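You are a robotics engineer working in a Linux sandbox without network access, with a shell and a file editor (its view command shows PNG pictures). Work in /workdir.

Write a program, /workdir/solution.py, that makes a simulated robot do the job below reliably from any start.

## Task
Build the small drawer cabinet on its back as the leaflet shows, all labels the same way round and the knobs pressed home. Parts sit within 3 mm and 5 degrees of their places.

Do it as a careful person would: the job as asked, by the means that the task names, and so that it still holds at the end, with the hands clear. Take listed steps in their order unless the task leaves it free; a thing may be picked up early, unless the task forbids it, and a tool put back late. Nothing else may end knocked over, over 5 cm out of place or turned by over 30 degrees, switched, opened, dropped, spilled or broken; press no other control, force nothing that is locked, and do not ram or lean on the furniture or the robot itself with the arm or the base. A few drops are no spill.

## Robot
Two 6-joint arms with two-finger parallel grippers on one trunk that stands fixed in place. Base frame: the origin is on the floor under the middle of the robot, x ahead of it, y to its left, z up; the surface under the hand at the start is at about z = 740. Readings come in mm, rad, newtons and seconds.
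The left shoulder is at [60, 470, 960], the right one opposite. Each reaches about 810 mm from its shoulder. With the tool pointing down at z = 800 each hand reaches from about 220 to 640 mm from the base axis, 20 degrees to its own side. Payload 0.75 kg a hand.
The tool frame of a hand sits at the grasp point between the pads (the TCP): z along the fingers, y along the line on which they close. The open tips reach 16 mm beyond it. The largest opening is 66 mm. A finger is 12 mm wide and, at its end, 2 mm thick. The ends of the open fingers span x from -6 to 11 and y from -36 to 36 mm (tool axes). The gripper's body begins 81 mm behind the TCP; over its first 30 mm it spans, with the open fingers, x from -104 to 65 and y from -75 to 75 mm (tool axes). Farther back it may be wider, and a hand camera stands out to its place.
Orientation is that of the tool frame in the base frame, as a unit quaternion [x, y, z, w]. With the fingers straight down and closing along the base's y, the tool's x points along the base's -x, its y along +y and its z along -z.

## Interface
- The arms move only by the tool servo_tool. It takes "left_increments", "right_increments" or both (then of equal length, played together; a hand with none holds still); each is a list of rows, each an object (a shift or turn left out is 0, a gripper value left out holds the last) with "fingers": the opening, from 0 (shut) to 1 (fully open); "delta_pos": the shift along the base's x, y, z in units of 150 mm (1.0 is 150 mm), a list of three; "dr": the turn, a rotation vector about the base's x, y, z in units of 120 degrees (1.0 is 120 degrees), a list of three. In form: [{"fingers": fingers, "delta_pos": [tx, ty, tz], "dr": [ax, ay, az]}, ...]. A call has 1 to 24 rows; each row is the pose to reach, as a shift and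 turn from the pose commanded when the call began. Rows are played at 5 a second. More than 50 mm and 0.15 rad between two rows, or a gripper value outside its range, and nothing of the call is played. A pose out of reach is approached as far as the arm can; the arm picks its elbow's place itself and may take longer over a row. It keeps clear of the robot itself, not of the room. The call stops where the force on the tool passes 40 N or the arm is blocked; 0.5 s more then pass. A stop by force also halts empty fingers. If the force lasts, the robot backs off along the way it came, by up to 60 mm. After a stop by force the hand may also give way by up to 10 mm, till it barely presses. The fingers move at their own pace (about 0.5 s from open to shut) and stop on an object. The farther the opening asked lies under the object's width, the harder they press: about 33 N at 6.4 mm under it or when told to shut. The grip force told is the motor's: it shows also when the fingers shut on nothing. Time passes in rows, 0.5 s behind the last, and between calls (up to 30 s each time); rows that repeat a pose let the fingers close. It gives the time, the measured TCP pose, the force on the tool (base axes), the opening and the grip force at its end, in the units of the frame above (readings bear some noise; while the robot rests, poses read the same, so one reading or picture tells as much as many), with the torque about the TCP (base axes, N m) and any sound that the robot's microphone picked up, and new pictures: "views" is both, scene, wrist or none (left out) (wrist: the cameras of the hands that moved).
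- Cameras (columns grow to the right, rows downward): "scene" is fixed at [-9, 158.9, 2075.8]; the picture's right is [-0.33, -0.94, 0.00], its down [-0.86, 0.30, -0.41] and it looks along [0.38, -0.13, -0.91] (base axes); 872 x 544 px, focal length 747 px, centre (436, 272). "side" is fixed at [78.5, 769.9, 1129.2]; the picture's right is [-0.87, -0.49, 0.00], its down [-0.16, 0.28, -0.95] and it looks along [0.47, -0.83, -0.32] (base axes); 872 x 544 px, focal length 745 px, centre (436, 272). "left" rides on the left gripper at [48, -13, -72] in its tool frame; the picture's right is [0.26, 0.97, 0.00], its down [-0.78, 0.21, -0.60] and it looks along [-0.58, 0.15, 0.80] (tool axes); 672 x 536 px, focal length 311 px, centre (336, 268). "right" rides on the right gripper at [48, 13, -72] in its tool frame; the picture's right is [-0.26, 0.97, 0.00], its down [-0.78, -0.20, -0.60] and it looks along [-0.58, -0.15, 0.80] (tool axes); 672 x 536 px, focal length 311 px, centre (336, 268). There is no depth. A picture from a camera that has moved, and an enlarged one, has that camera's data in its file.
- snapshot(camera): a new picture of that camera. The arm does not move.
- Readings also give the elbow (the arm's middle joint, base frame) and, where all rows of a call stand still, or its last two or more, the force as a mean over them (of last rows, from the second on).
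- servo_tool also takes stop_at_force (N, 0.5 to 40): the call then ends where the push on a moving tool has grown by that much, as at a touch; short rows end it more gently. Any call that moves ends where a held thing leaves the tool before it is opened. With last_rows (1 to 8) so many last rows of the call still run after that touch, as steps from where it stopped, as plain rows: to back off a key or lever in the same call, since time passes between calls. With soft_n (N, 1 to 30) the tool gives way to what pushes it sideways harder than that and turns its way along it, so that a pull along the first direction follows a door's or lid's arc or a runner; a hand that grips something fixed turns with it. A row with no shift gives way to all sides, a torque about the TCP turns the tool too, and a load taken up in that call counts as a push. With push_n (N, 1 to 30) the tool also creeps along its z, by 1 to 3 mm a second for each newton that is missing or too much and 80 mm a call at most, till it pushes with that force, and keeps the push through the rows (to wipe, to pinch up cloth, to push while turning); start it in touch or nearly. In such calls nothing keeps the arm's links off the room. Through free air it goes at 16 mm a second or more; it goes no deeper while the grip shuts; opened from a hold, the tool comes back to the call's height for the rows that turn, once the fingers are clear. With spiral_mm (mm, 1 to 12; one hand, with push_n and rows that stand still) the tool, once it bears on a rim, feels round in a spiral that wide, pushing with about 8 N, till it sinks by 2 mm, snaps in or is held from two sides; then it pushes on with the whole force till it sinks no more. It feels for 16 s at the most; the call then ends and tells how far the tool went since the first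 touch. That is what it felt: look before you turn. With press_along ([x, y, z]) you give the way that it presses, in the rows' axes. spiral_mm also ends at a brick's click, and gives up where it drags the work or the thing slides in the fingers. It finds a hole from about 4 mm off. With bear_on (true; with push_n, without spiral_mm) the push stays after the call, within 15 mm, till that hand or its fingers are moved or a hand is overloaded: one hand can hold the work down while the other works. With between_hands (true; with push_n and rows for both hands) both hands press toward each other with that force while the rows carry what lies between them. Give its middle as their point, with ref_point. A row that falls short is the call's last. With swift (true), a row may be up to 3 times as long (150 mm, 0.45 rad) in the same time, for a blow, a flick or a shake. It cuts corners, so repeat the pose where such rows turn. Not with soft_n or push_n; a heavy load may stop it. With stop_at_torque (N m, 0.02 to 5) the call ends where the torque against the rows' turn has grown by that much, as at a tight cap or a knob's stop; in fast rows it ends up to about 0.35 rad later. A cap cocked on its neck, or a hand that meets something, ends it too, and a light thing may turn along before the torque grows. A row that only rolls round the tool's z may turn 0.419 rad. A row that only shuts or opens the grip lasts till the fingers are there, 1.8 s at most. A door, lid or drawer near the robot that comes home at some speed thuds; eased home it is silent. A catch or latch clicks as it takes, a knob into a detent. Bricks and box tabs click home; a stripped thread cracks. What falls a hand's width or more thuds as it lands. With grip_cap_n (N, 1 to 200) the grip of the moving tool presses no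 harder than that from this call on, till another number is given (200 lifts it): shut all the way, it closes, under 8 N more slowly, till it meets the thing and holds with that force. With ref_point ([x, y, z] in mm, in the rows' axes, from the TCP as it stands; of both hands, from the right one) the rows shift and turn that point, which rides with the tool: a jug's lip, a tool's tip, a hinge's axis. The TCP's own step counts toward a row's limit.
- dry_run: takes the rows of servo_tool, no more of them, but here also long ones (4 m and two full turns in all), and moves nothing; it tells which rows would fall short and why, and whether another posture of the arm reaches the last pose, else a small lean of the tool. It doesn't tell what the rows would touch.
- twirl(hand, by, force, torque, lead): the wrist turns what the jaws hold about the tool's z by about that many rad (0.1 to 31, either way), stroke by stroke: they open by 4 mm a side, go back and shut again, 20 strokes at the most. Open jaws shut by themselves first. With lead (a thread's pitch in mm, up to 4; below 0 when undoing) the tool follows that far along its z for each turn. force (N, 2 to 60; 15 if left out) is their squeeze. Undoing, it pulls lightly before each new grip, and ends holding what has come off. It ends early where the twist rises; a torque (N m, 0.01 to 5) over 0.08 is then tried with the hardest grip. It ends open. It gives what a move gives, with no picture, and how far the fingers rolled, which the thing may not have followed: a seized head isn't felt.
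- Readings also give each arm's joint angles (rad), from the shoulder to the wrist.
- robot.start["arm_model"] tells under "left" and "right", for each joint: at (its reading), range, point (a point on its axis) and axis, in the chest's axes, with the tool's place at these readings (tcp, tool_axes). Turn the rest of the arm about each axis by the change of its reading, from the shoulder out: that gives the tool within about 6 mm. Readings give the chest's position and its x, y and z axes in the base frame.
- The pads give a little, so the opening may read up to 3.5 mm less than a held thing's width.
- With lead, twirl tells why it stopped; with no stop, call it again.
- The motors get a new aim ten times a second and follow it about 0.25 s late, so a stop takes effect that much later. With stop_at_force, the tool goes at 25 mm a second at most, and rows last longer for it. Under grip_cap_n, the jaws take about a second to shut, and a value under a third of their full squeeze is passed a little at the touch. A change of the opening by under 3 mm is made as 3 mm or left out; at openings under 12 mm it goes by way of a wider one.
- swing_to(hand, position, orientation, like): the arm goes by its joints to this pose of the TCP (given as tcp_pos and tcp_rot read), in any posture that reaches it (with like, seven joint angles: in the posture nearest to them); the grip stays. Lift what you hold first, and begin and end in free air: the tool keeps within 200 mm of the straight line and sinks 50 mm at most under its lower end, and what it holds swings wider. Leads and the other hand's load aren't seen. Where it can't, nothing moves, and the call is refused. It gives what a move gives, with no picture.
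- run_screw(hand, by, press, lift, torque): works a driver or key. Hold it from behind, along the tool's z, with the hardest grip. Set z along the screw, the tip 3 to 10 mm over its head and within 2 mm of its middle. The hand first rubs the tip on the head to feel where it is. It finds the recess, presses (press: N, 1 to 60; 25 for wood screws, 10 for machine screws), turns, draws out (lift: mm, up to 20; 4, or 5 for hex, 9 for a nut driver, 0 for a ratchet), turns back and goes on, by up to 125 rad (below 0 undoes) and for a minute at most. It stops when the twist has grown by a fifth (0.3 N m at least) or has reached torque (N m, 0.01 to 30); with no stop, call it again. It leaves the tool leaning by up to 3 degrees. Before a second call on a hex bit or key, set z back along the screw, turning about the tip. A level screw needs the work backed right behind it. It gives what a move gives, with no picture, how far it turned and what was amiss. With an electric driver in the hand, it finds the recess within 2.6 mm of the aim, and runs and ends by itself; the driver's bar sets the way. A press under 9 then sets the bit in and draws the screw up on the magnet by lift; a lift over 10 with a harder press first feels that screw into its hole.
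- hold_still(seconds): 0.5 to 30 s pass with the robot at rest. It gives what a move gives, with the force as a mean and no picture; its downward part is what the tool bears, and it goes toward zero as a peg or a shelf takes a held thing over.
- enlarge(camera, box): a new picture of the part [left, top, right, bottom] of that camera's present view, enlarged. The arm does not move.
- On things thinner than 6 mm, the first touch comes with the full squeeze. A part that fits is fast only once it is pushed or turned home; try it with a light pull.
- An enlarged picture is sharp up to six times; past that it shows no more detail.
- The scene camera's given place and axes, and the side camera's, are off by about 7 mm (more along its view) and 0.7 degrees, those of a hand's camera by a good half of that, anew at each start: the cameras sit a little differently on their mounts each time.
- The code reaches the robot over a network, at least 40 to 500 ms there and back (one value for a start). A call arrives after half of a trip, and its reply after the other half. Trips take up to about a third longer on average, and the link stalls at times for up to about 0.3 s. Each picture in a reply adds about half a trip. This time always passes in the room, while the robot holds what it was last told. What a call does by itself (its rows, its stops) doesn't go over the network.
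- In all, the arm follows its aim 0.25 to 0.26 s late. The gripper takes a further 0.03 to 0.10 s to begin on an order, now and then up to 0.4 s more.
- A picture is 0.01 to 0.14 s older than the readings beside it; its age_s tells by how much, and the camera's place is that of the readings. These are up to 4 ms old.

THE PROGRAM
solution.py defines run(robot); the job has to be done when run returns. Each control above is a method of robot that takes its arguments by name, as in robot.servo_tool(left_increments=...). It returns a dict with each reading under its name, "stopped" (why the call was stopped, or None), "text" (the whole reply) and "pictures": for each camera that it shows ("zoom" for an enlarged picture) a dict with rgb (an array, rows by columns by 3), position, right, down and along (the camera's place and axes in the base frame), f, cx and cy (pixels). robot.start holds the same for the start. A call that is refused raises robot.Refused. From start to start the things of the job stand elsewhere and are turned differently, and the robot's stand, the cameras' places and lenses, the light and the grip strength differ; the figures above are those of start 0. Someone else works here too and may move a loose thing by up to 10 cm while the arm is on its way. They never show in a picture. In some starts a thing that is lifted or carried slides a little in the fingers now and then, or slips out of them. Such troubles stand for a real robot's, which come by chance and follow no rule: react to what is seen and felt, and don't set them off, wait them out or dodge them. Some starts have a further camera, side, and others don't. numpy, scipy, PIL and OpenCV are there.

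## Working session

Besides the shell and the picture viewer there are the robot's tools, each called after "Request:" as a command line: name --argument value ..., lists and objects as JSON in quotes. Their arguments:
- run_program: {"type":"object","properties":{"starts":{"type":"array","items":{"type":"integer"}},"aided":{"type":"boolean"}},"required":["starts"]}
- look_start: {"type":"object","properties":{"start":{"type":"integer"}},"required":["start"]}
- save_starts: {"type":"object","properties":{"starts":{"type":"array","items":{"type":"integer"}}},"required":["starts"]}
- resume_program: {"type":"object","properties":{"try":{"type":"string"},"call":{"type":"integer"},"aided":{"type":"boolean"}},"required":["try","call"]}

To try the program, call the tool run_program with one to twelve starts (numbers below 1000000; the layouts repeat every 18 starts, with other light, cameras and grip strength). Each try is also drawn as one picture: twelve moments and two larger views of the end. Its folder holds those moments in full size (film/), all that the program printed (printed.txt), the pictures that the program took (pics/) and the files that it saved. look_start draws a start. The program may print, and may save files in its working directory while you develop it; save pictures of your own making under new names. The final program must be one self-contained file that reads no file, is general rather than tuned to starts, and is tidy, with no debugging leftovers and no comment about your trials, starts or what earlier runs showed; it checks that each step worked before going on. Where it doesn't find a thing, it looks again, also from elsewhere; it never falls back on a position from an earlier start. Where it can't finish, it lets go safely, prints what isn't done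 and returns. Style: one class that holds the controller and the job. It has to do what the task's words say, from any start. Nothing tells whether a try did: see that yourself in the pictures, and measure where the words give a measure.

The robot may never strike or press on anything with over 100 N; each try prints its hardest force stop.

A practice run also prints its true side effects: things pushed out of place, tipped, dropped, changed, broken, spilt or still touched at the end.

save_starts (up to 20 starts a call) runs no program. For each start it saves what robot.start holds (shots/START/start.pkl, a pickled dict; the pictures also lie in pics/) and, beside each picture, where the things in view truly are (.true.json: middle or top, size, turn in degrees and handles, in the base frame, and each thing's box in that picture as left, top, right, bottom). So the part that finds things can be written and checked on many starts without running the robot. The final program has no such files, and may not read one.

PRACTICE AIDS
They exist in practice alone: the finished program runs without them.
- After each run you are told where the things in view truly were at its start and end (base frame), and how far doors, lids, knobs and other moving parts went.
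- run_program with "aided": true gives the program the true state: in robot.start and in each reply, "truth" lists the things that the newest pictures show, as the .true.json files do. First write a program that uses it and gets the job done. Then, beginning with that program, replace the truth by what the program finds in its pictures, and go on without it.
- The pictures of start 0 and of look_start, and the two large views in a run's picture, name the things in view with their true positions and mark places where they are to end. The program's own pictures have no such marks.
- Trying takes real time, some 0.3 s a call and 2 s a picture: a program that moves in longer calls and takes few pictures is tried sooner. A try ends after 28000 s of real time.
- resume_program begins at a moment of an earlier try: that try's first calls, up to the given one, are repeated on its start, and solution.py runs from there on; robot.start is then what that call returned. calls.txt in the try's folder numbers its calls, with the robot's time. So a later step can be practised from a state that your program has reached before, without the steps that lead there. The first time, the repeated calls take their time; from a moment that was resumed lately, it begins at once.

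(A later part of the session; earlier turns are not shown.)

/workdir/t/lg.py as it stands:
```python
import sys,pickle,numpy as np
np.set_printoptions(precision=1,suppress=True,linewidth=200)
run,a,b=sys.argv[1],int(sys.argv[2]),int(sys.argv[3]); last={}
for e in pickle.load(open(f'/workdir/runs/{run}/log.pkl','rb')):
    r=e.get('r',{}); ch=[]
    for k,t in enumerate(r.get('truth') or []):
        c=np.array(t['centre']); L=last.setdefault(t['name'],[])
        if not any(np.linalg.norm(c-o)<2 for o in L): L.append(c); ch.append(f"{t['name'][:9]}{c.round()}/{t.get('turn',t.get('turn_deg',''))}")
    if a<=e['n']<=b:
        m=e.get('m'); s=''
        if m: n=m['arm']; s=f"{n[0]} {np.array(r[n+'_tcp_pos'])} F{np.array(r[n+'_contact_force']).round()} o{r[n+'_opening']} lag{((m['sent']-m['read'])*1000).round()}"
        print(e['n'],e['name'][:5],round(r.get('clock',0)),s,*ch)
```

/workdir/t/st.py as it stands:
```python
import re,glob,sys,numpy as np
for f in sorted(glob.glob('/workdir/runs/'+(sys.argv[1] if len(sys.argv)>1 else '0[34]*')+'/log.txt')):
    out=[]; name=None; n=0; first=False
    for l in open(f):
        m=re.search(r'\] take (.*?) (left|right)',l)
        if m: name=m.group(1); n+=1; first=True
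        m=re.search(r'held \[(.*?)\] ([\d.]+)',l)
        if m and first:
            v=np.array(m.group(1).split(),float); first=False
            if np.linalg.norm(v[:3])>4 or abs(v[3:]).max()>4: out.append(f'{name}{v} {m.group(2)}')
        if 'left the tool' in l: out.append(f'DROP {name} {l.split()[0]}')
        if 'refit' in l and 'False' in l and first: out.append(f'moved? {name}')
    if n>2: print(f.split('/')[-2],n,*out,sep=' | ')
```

```bash
cd /workdir && grep -v "CK" runs/046_start11/log.txt | cut -c1-170 | tail -32; python t/st.py '04*' | tail -40; ls runs/046_start11 runs/046_start11/film
```

```text
[151 t=436]   taken: open 5.0 moved [ 0.6  0.   0.7  0.2 -0.1  0.1]
[163 t=467]   watch: board [ 1.7 -1.5 -0.4 -0.   0.1  0.6] held [0.5 0.4 0.2 0.3 0.2 0.1] 0.83 689
[173 t=508]   latch_in False [ 0.8  3.5  9.7  0.4 -0.9  0.6]
[185 t=538]   watch: board [-2.2  0.6 -0.  -0.  -0.  -0.2] held [ 1.  -0.2 -0.1 -0.1 -1.2  0.1] 0.88 760
[194 t=577]   latch_in True [ 1.7 -0.4  0.6 -0.1 -0.2 -0.2]
[198 t=584]   misplaced 3.0 0.96 160 [ 0.4 -0.2 -1.9  0.1 -0.6 -0.1]
[204 t=593]   misplaced 1.1 0.96 669 [-0.4 -0.4 -0.1 -0.2 -0.3  0. ]
[204 t=593] take plain panel left merit 2.3 lean 0 [505. 383. 747.] for [  0. -81.  12.]
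[206 t=599]   refit plain panel True 1.0 [ 0.5 -0.7  0.1 -0.2 -0.   0. ]
[209 t=606]   taken: open 5.0 moved [ 0.3 -0.4 -0.5 -0.   0.1 -0.1]
[221 t=632]   watch: board [-0.  -0.4  0.8  0.   0.  -0. ] held [  0.3   0.8 -17.4   0.5  -0.2   0.1] 0.91 959
[230] STOPPED stopped in row 6 (left hand): the held thing left the tool; the commanded pose is now the measured one
[250 t=710] loose: blu(594,-225,1.0) red(586,-310,1.0) gre(464,-297,1.0) yel(473,-212,1.0) wid(517,-388,1.0) kno(362,-386,1.0) kno(367,-336,1.0) kno(373,-288,1.0) kno(379
[250 t=710] take plain panel left merit 2.3 lean 0 [302.  30. 829.] for [  0. -81.  12.]
[252 t=738]   refit plain panel False 0.59 [0. 0. 0. 0. 0. 0.]
[252 t=738]   taken: open 65.5 moved [0. 0. 0. 0. 0. 0.]
[269 t=772] loose: blu(595,-225,1.0) red(586,-309,1.0) gre(465,-297,1.0) yel(473,-212,1.0) wid(517,-388,1.0) kno(362,-386,1.0) kno(367,-336,1.0) kno(372,-286,1.0) kno(378
[269 t=772] take plain panel left merit 2.3 lean 0 [302.  30. 829.] for [  0. -81.  12.]
[271 t=798]   refit plain panel True 0.61 [ 0.2  3.7  2.1 -1.  -0.  -2.9]
[274 t=806]   taken: open 0.0 moved [ 0.2  3.7  2.1 -1.  -0.  -2.9]
[291 t=840] loose: blu(594,-225,1.0) red(586,-309,1.0) gre(465,-297,1.0) yel(473,-212,1.0) wid(517,-388,1.0) kno(362,-386,1.0) kno(367,-336,1.0) kno(373,-288,1.0) kno(379
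[291 t=840] take plain panel left merit 2.3 lean 1 [306.  29. 831.] for [  0. -81.  12.]
[293 t=868]   refit plain panel False 0.53 [0. 0. 0. 0. 0. 0.]
[293 t=868]   taken: open 66.0 moved [0. 0. 0. 0. 0. 0.]
[308 t=898] loose: blu(595,-225,1.0) red(586,-309,1.0) gre(465,-297,1.0) yel(473,-212,1.0) wid(517,-388,1.0) kno(362,-386,1.0) kno(368,-336,1.0) kno(372,-286,1.0) kno(378
[308 t=898] take plain panel left merit 2.3 lean 1 [306.  29. 831.] for [  0. -81.  12.]
[310 t=926]   refit plain panel False 0.5 [0. 0. 0. 0. 0. 0.]
[310 t=926]   taken: open 66.0 moved [0. 0. 0. 0. 0. 0.]
[325 t=953] loose: blu(595,-225,1.0) red(586,-309,1.0) gre(465,-297,1.0) yel(474,-212,1.0) wid(517,-388,1.0) kno(361,-386,1.0) kno(367,-337,1.0) kno(372,-287,1.0) kno(377
[325 t=953] take plain panel left merit 2.3 lean 1 [306.  29. 831.] for [  0. -81.  12.]
[327 t=980]   refit plain panel False 0.51 [0. 0. 0. 0. 0. 0.]
[327 t=980]   taken: open 66.0 moved [0. 0. 0. 0. 0. 0.]
040_start10 | 11 | moved? blue drawer
040_start12 | 14 | DROP wide drawer [447]
040_start14 | 17
041_start14 | 5
042_start14 | 5
044_start14 | 3
045_start14 | 3 | DROP knob [822]
046_start11 | 10 | side[-3.3 -0.6 -2.6  1.1  2.4 -0.9] 0.75 | plain panel[  0.3   0.8 -17.4   0.5  -0.2   0.1] 0.91 | DROP plain panel [230] | moved? plain panel | moved? plain panel | moved? plain panel | moved? plain panel
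046_start32 | 21 | side[-4.   0.4 -1.8  0.1  2.9 -0.1] 0.81 | side[-4.  -0.7 -0.  -0.2 -0.   0.2] 0.91 | plain panel[ 9.4 -0.6  1.9 -0.2 -0.1  0. ] 0.9 | blue drawer[-0.5  0.4 -4.   0.2 -0.  -0.2] 0.91 | wide drawer[-0.2 -0.3 -4.4 -0.2  0.1  0. ] 0.97
046_start7 | 35 | side[ -8.3   0.1 -18.3   0.3   4.1   1. ] 0.76 | moved? green drawer | moved? green drawer | DROP green drawer [637] | moved? green drawer | moved? green drawer
047_start32 | 6 | DROP wide drawer [656]
runs/046_start11:
calls.txt
ck_0046.pkl
ck_0069.pkl
ck_0084.pkl
ck_0116.pkl
ck_0146.pkl
ck_0204.pkl
ck_0230.pkl
ck_0250.pkl
ck_0252.pkl
ck_0269.pkl
ck_0274.pkl
ck_0291.pkl
ck_0293.pkl
ck_0308.pkl
ck_0310.pkl
ck_0325.pkl
film
film.png
log.pkl
log.txt
pics
printed.txt
solution.py

runs/046_start11/film:
00_0s.png
01_41s.png
02_66s.png
03_111s.png
04_147s.png
05_243s.png
06_306s.png
07_423s.png
08_531s.png
09_738s.png
10_887s.png
11_989s.png
```

```bash
cd /workdir && grep -v "CK" runs/046_start16/log.txt | cut -c1-170 | tail -42;  grep -v "CK" runs/046_start7/log.txt | cut -c1-170 | tail -100
```

```text
[53 t=161] calibrated 16 [True, True] [471. -14. 740.] 108.0
[73 t=199] loose: blu(499,-212,1.0) red(574,-313,1.0) gre(434,-298,1.0) yel(378,-211,1.0) wid(438,-382,1.0) kno(284,-396,1.0) kno(284,-346,1.0) kno(284,-295,1.0) kno(285,
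[73 t=199] take board left merit 0.8 lean 0 [471. -14. 740.] for -
[76 t=236]   refit board True 1.0 [ 0.2 -0.6 -0.7  0.  -0.  -0. ]
[82 t=246]   taken: open 10.5 moved [-0.4 -0.1 -1.   0.   0.1  0.2]
[91 t=266] board False [310.  13. 740.] -89.0 site [310.  14. 740.] -90.0
[91 t=266] board True [310.  13. 740.] -89.0 site [310.  14. 740.] -90.0
[91 t=266] take side left merit 1.6 lean 25 [425. 202. 747.] for [96.  0.  4.]
[93 t=270]   refit side True 0.76 [ 0.5  0.1  0.1 -0.1 -0.1  0.1]
[96 t=276]   taken: open 8.2 moved [ 1.5 -0.1  0.5 -0.2 -0.3  0.5]
[107 t=298]   watch: board [ 0. -0. -0. -0.  0.  0.] held [ 0.1  0.7 -0.2  0.4 -0.1 -0.3] 0.89 793
[116 t=323]   lead_in False [-7.8 -2.5 -0.2  0.1  0.6 -0.8]
[126 t=341]   watch: board [ 2.3 -0.   0.1  0.  -0.  -0.5] held [ 6.2  0.3  0.1  0.4 -0.6  0.1] 0.9 770
[135 t=366]   lead_in False [-7.5 -1.7 -0.4  0.3  0.1 -1.1]
[145 t=382]   watch: board [ 1.3  2.1  0.1  0.  -0.  -0.5] held [-4.6  0.1  0.6 -0.  -0.  -0.1] 0.95 765
[154 t=407]   lead_in False [-9.9 -3.6  3.  -0.3  0.3 -0.5]
[164 t=425]   watch: board [ 1.2  2.   0.2  0.  -0.   0.1] held [ 2.8 -0.6  2.3  0.4 -2.4  0.5] 0.81 800
[172 t=449]   lead_in False [-8.  -5.4  3.7 -0.5  0.3 -0.6]
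[182 t=466]   watch: board [ 1.6 -0.   0.1  0.  -0.  -0.1] held [ 5.5  0.8  0.6 -0.6 -2.9 -0.4] 0.92 769
[190 t=487]   lead_in False [-7.7 -6.   3.  -0.7  0.2 -0.5]
[201 t=507]   watch: board [ 1.9  0.4  0.  -0.  -0.   0.2] held [-0.2  0.1  2.1 -0.1 -3.  -0.2] 0.8 774
[209 t=530]   lead_in False [-7.6 -4.7  4.2 -0.5 -0.1 -0.6]
[222 t=556]   watch: board [ 0.6 -0.9  0.1 -0.   0.   0.1] held [ 7.3 -0.8  0.6  0.1 -2.6  0.6] 0.56 731
[231 t=581]   lead_in False [-7.9 -4.2  3.3 -0.3  0.  -0.6]
[242 t=601]   watch: board [ 1.1 -0.1  0.   0.   0.  -0. ] held [ 1.6 -1.6  2.9 -0.2 -3.1 -0.8] 0.6 719
[251 t=627]   lead_in False [-10.   -6.    4.7  -0.5   0.4  -0.7]
[267 t=657]   watch: board [ 4.1  1.3  0.1 -0.  -0.   0.6] held [ 9.6  1.3  0.7 -1.2 -2.9  0.2] 0.8 709
[284 t=695]   watch: board [ 0.2 -0.4  0.  -0.  -0.   0.1] held [ 5.   0.1 -1.5  1.   0.9 -0. ] 0.64 725
[302 t=732]   watch: board [ 3.  -1.1  0.2  0.  -0.  -0.3] held [-10.9   0.4  -0.3   0.6   2.8   0.3] 0.8 757
[320 t=772]   watch: board [ 0.8  1.5 -0.1  0.  -0.  -0.1] held [-3.   0.3 -1.6 -0.   2.3  0.2] 0.73 756
[616 t=1546] take green drawer right merit 4.8 lean 0 [ 437. -300.  752.] for -
[619 t=1559]   refit drawer True 1.0 [ 2.7  1.4 -1.  -0.1 -0.3 -0.3]
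[623 t=1566]   taken: open 46.5 moved [ 2.7  1.2 -1.4 -0.2 -0.3 -0.2]
[625 t=1568] set down [ 437. -315.  752.] [0. 0. 1.]
[630 t=1583] take green drawer right merit 4.8 lean 0 [ 437. -315.  752.] for -
[633 t=1595]   refit drawer True 0.98 [-0.4  0.6 -1.2 -0.   0.1 -0.1]
[636 t=1601]   taken: open 46.5 moved [-1.1  2.4 -1.4  0.2  0.4 -0.1]
[637] STOPPED stopped in row 7 (right hand): the held thing left the tool; the commanded pose is now the measured one
[654 t=1628] loose: gre(437,-324,1.0) kno(330,-400,1.0) kno(332,-350,1.0) kno(332,-300,1.0) kno(333,-199,1.0)
[654 t=1628] take green drawer right merit 4.8 lean 0 [ 437. -324.  751.] for -
[657 t=1649]   refit drawer True 1.0 [ 0.  -0.4  0.1 -0.   0.1  0.1]
[660 t=1656]   taken: open 46.5 moved [-0.1 -0.3 -0.  -0.   0.1  0.1]
[662 t=1658] set down [ 437. -300.  752.] [0. 0. 1.]
[667 t=1670] take green drawer right merit 4.8 lean 0 [ 437. -300.  752.] for -
[669 t=1677]   refit drawer True 0.72 [-3.7 -0.1  2.2 -0.   1.5  0.2]
[672 t=1683]   taken: open 46.5 moved [-3.4  0.3  1.9  0.1  1.4  0.3]
[674 t=1686] set down [ 437. -300.  752.] [0. 0. 1.]
[679 t=1698] take green drawer right merit 4.8 lean 0 [ 437. -300.  752.] for -
[681 t=1705]   refit drawer True 0.99 [-7.5 -1.5 -0.9  0.1  0.1 -0.4]
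[684 t=1711]   taken: open 46.5 moved [-7.6 -2.4 -1.3  0.1  0.1 -0.5]
[686 t=1714] set down [ 437. -300.  752.] [0. 0. 1.]
[691 t=1726] take green drawer right merit 4.8 lean 0 [ 437. -300.  752.] for -
[694 t=1739]   refit drawer False 0.59 [0. 0. 0. 0. 0. 0.]
[694 t=1739]   taken: open 65.5 moved [0. 0. 0. 0. 0. 0.]
[710 t=1770]   refit knob False 0.0 [0. 0. 0. 0. 0. 0.]
[710 t=1770] loose: gre(454,-303,1.0) kno(333,-399,1.0) kno(333,-349,1.0) kno(333,-299,1.0) kno(333,-198,1.0)
[710 t=1770] take green drawer right merit 4.8 lean 13 [ 454. -303.  761.] for -
[712 t=1778]   refit drawer True 0.98 [-0.2 -0.4 -0.7 -0.1 -0.  -0. ]
[715 t=1784]   taken: open 46.5 moved [-0.1 -1.  -1.2 -0.2 -0.  -0.1]
[717 t=1787] set down [ 437. -315.  752.] [0. 0. 1.]
[722 t=1801] take green drawer right merit 4.8 lean 0 [ 437. -315.  752.] for -
[724 t=1808]   refit drawer True 1.0 [-3.5  1.4 -0.7 -0.   0.6  0.1]
[729 t=1816]   taken: open 46.5 moved [-3.9  0.5 -1.3 -0.1  0.6  0.3]
[731 t=1819] set down [ 437. -300.  752.] [0. 0. 1.]
[736 t=1833] take green drawer right merit 4.8 lean 0 [ 437. -300.  752.] for -
[739 t=1846]   refit drawer True 1.0 [ 0.9 -0.1 -1.1 -0.1 -0.   0.3]
[742 t=1852]   taken: open 46.5 moved [ 0.9 -0.5 -1.5 -0.2 -0.   0.3]
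[744 t=1855] set down [ 437. -300.  752.] [0. 0. 1.]
[749 t=1866] take green drawer right merit 4.8 lean 0 [ 437. -300.  752.] for -
[751 t=1873]   refit drawer True 1.0 [ 1.3  0.3 -1.1 -0.1 -0.2  0.1]
[754 t=1879]   taken: open 46.5 moved [ 1.6  0.2 -1.4 -0.1 -0.3  0.1]
[756 t=1882] set down [ 437. -300.  752.] [0. 0. 1.]
[762 t=1899] take green drawer right merit 0.2 lean 10 [ 437. -300.  752.] for [-47.   0.  12.]
[765 t=1907]   refit drawer True 0.99 [-0.7 -1.  -0.7  0.  -0.  -0.1]
[768 t=1913]   taken: open 46.2 moved [-1.  -2.2 -1.1 -0.1  0.  -0.4]
[773 t=1926]   watch: board [ 0.2 -0.7 -2.1 -0.2 -0.3 -0.4] held [ 0.7 -0.1  0.5  0.3 -0.2  0.2] 0.95 97
[781 t=1953]   lead_in False [-4.5 -6.9 87.6 -0.5  1.   0.3]
[785 t=1960]   watch: board [-0.9  0.  -0.3 -0.  -0.1  0.1] held [ 0.5  0.1 -0.1  0.1 -0.4 -0. ] 0.95 97
[795 t=1992]   lead_in True [-1.6 -1.1 15.2 -0.2  0.4  0.2]
[799 t=1998]   misplaced 4.2 1.0 134 [ 0.3  0.3  4.1 -0.   0.   0.1]
[805 t=2005]   misplaced 1.4 0.85 582 [-0.3  0.7  0.5  0.5 -0.4  0. ]
[805 t=2005] take knob right merit 1.9 lean 15 [ 333. -198.  746.] for [  0. -54.  94.]
[808 t=2016]   refit knob True 0.72 [-0.2  1.2  0.   0.   0.   0. ]
[814 t=2026]   taken: open 17.5 moved [-2.6  0.7  0.1 -0.2  0.3  0.1]
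[826 t=2047]   watch: board [-0.2  0.5 -0.8  0.4  0.1  0.3] held [ 0.6  0.6  1.4 -1.3  1.9 -0. ] 0.22 292
[836 t=2074]   lead_in False [ 3.5  0.7  4.6  0.3 -0.2 -0.3]
[847 t=2093]   watch: board [-0.   0.3  0.1  0.  -0.1 -0.1] held [-0.5 -1.7  1.8  6.5  1.2 -0. ] 0.76 241
[856 t=2117]   lead_in True [ 0.5  0.9  1.6  0.2 -0.1 -0. ]
[865 t=2135]   press True
[865 t=2135] take knob right merit 1.5 lean 30 [ 333. -299.  746.] for [-47.   0.  94.]
[868 t=2144]   refit knob True 0.78 [0.5 0.7 0.  0.  0.  0. ]
[872 t=2151]   taken: open 16.5 moved [ 0.2  0.1 -0.1 -0.1 -0.   0.2]
[884 t=2175]   watch: board [ 1.1  0.7 -0.2 -0.3 -0.   0.2] held [-0.9  1.6  1.3  0.8  0.3 -0. ] 0.79 254
[893 t=2199]   lead_in True [-0.4  0.1  2.2 -0.2 -0.1 -0.1]
[905 t=2222]   press True
[905 t=2222] take knob right merit 2.0 lean 0 [ 333. -349.  746.] for [47.  0. 94.]
[907 t=2227]   refit knob True 0.76 [-0.5 -0.3  0.   0.   0.   0. ]
[911 t=2235]   taken: open 16.5 moved [-0.4 -0.5 -0.3 -0.2 -0.2  0. ]
[923 t=2255]   watch: board [-1.2 -1.   0.2 -0.1  0.  -0.5] held [-0.2 -0.7 -0.7 -0.2 -0.2  0. ] 0.95 193
[931 t=2277]   lead_in False [-2.2 -0.6  5.3  0.3 -0.   0.3]
[944 t=2302]   watch: board [-1.6 -0.9  1.4  0.   0.   0.1] held [ 1.6  1.8 -2.2  3.1 -4.1 -0. ] 0.61 194
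[953 t=2330]   lead_in False [-2.  -2.4  4.5  0.1  0.2  0.4]
[965 t=2351]   watch: board [-0.2  0.1  0.3 -0.   0.   0.2] held [ 1.6  1.5  0.3  1.8 -0.9  0. ] 0.32 193
[975 t=2381]   lead_in True [-4.4 -2.6 -0.8  0.1  0.1  0.1]
[990] STOPPED stopped in row 4 (right hand): the force on the tool passed its limit at 40 N (the readings are from after the stop); the commanded pose is now the measured
[994 t=2412]   misplaced inf 0.44 100 [-3.   1.3 -0.4 -0.  -0.7  0. ]
[1001 t=2420]   misplaced inf 0.32 320 [ 0.8 -0.8 -1.4  0.   0.1  0. ]
[1001 t=2420]   press False
[1018 t=2452]   refit knob False 0.0 [0. 0. 0. 0. 0. 0.]
[1021 t=2462]   refit knob False 0.46 [0. 0. 0. 0. 0. 0.]
[1024 t=2474]   refit knob False 0.4 [0. 0. 0. 0. 0. 0.]
[1024 t=2474] loose: kno(331,-400,1.0)
[1024 t=2474] take knob right merit 2.0 lean 15 [ 331. -400.  746.] for [47.  0. 94.]
[1027 t=2485]   refit knob True 0.73 [0.4 0.2 0.  0.  0.  0. ]
[1030 t=2491]   taken: open 16.5 moved [ 0.6  0.3 -0.4  0.1 -0.1 -0.1]
[1042 t=2513]   watch: board [-0.7 -1.2  0.4  0.1 -0.1 -0.1] held [ 0.5  1.4  0.7  0.5 -0.2  0. ] 0.83 205
[1059 t=2549]   watch: board [-0.2 -0.2  0.  -0.  -0.1  0. ] held [-2.2 -1.5  1.1  6.  -2.1  0. ] 0.29 270
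[1072 t=2576]   lead_in True [ 3.7  4.  -5.9  0.6 -0.6 -0.1]
[1089 t=2609]   misplaced 4.1 0.62 100 [-0.8  0.9 -3.9 -0.   0.   0. ]
[1095 t=2616]   misplaced 5.3 0.63 324 [-1.1  0.4 -5.2  0.   0.7 -0. ]
[1095 t=2616]   press False
[1110 t=2644] loose:
[1127 t=2678]   refit knob False 0.4 [0. 0. 0. 0. 0. 0.]
[1130 t=2687]   refit knob False 0.48 [0. 0. 0. 0. 0. 0.]
[1132 t=2689]   refit knob False 0.46 [0. 0. 0. 0. 0. 0.]
[1132 t=2689] loose:
[1149 t=2722]   refit knob False 0.41 [0. 0. 0. 0. 0. 0.]
[1151 t=2727]   refit knob False 0.43 [0. 0. 0. 0. 0. 0.]
[1154 t=2738]   refit knob False 0.46 [0. 0. 0. 0. 0. 0.]
[1154 t=2738] loose:
```

View /workdir/runs/046_start11/film.png

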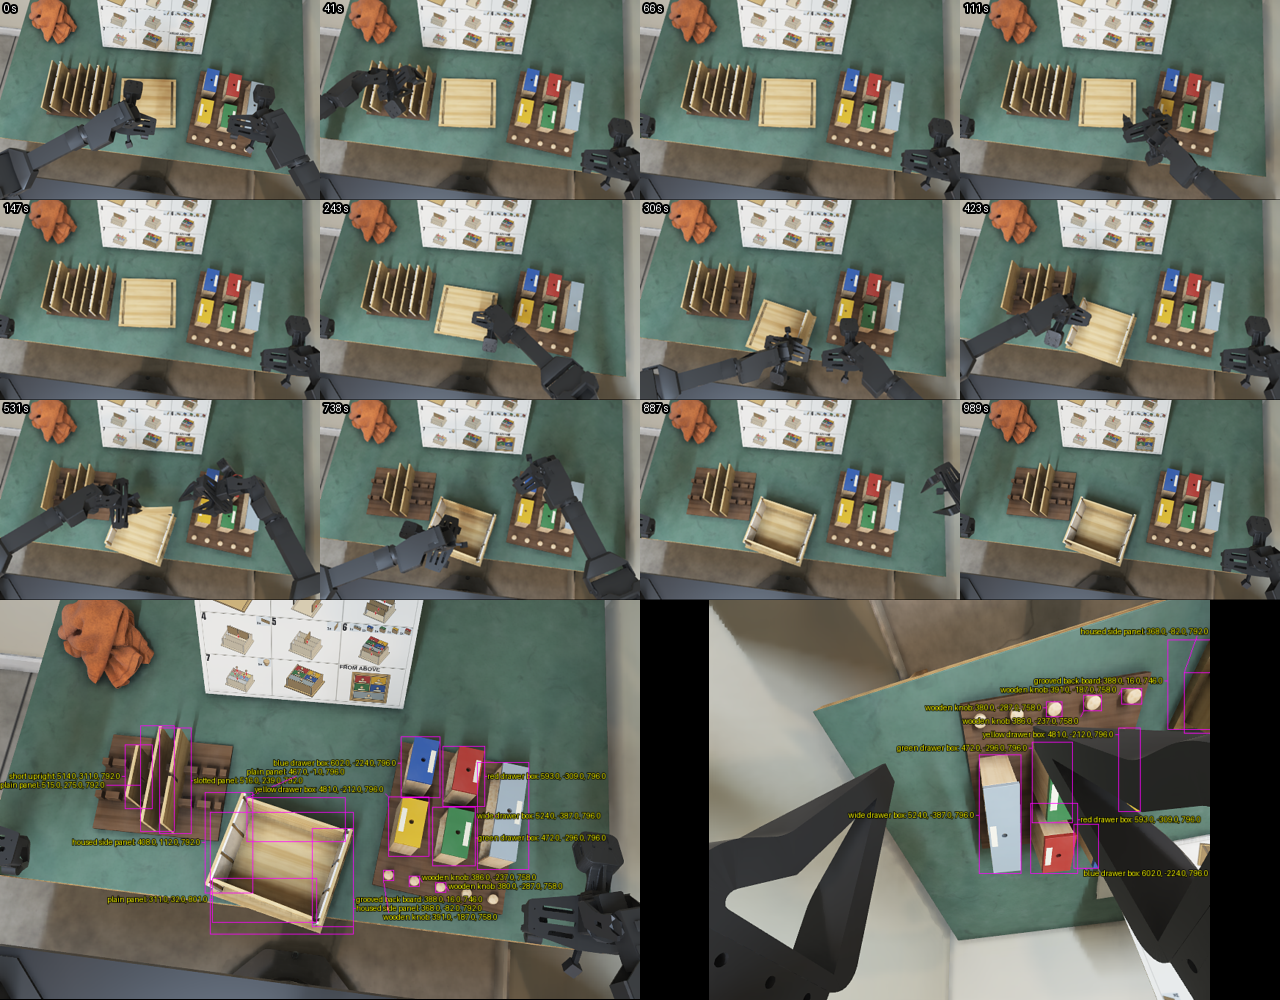

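```bash
cd /workdir && python t/lg.py 046_start11 219 236; python t/lg.py 046_start16 104 128
```

```text
219 servo 632 r [ 269.3 -123.4  983.6] F[ 1. -0.  3.] o66.0 lag[  1.   2.  -1.  14.  -3. -13.]
220 snaps 0 
221 enlar 0 
222 servo 636 l [331.3  17.2 935.2] F[-5.  8. -2.] o5.0 lag[ -2.  -9. -21.   2.   5.   5.] plain pan[337.  28. 879.]/
223 servo 638 l [331.   15.3 946.9] F[ 1.  0. -4.] o5.0 lag[  3. -36. -19.  -3.   2.   1.] plain pan[337.  25. 891.]/
224 servo 642 l [332.3  14.5 927.1] F[ 1. -2.  2.] o5.0 lag[ 3. -7. -1. -3. -3. -2.] plain pan[338.  24. 871.]/
225 servo 647  plain pan[328.  24. 870.]/
226 servo 651 l [308.1  18.9 925.9] F[  7. -12.  -1.] o5.0 lag[  2. -34.  -9.   3.   6.   1.] plain pan[313.  29. 870.]/
227 servo 656  plain pan[307.  30. 869.]/
228 servo 661  plain pan[311.  31. 870.]/
229 servo 665 
230 servo 668  housed si[408. 112. 792.]/ housed si[368. -82. 792.]/ plain pan[311.  32. 801.]/
231 swing 669 
232 servo 670 l [305.9  18.5 928.1] F[ 3. -3. -0.] o21.0 lag[  1. -22. -11.  -3.   7.   2.]
233 servo 673 l [306.2  17.7 968.6] F[ 0. -1. -4.] o21.0 lag[  4. -38. -14.  -1.   0.   1.]
234 servo 678 r [ 385.8 -117.6 1035.1] F[1. 1. 3.] o66.0 lag[  0.  -3.   3.  12.  -6. -10.]
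235 snaps 0 
236 servo 683 l [ 382.7  106.8 1056.5] F[ 6. -8.  3.] o65.5 lag[ -1. -33.   3.   9.  -5.  -5.]
104 enlar 0 
105 servo 298 r [ 198.7 -168.6  928.3] F[2. 5. 0.] o65.9 lag[  3. -12.  -1. -17.  -7.   9.]
106 snaps 0  housed si[309. -72. 816.]/
107 enlar 0 
108 servo 301 l [286.  -59.9 865. ] F[-0. -2. -5.] o8.2 lag[ -3. -41.  -9.  -5.  -6.   6.] housed si[310. -73. 826.]/
109 servo 304 l [285.5 -58.1 850.7] F[ 0. -0.  1.] o8.2 lag[-2. -7. -9. -1.  0. -1.] housed si[309. -72. 812.]/
110 servo 305 l [285.4 -59.2 850.1] F[-2.  9.  0.] o8.2 lag[ -1. -11. -17.   5.   4. -10.]
111 servo 307 l [285.5 -59.  843.3] F[0. 1. 3.] o8.2 lag[-1. -6. -4. -0. -4. -2.] housed si[309. -73. 804.]/
112 servo 310 l [279.6 -54.9 841. ] F[  4. -11.  -4.] o8.2 lag[  9. -38.   5.  -6.  -8.   3.] housed si[303. -68. 801.]/
113 servo 314 r [ 298.3 -401.7 1006.4] F[-0.  1. -4.] o65.9 lag[ -3. -14. -16.  -0.   6.  -2.] grooved b[303.  14. 746.]/
114 servo 319 l [276.3 -76.9 838.9] F[-2. 13. -1.] o8.2 lag[  9.  -5. -22.  -1.   6.   2.] grooved b[300.  14. 746.]/ housed si[299. -82. 796.]/
115 servo 321 l [278.8 -79.8 835.4] F[-3. 13.  2.] o8.2 lag[ -6. -10.  -7.   3.  -6.   4.] grooved b[299.  12. 746.]/ housed si[300. -84. 792.]/
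116 servo 323 l [279.7 -79.6 835.4] F[-2. -3.  4.] o8.2 lag[-12.  -8.  -6. -10.  -5.   6.]
117 servo 326 l [277.7 -81.  863.2] F[ 1. -2. -6.] o8.2 lag[ -1. -49.  -5.  -1.  -4.  -4.] housed si[299. -85. 820.]/
118 servo 328 l [284.3 -59.8 871.2] F[ 2. -9. -3.] o8.2 lag[ -3. -44.   3.  -7.  -6.   1.] housed si[308. -73. 832.]/
119 servo 331 l [284.1 -58.2 859.1] F[ 1. -1.  2.] o8.2 lag[ -3.  -6.  -3. -10.  -6.  -2.] housed si[308. -72. 820.]/
120 snaps 0 
121 servo 334 r [ 391.8 -198.8  923.5] F[-7. -2.  0.] o65.9 lag[  4.  -2. -17.  10.   6.   1.]
122 snaps 0 
123 enlar 0 
124 servo 341 r [ 194.8 -165.2  928.7] F[2. 6. 0.] o65.9 lag[ -4. -12.  -4.  -7.  -7.  -3.]
125 snaps 0 
126 enlar 0 
127 servo 344 l [283.4 -57.4 864.2] F[ 0. -1. -6.] o8.2 lag[ -3. -40. -10. -10.  -4.   4.] housed si[307. -71. 825.]/
128 servo 347 l [280.5 -59.9 850.5] F[ 0. -2.  2.] o8.2 lag[ 3. -8. -6. -3. -1. -2.] housed si[304. -74. 811.]/
```

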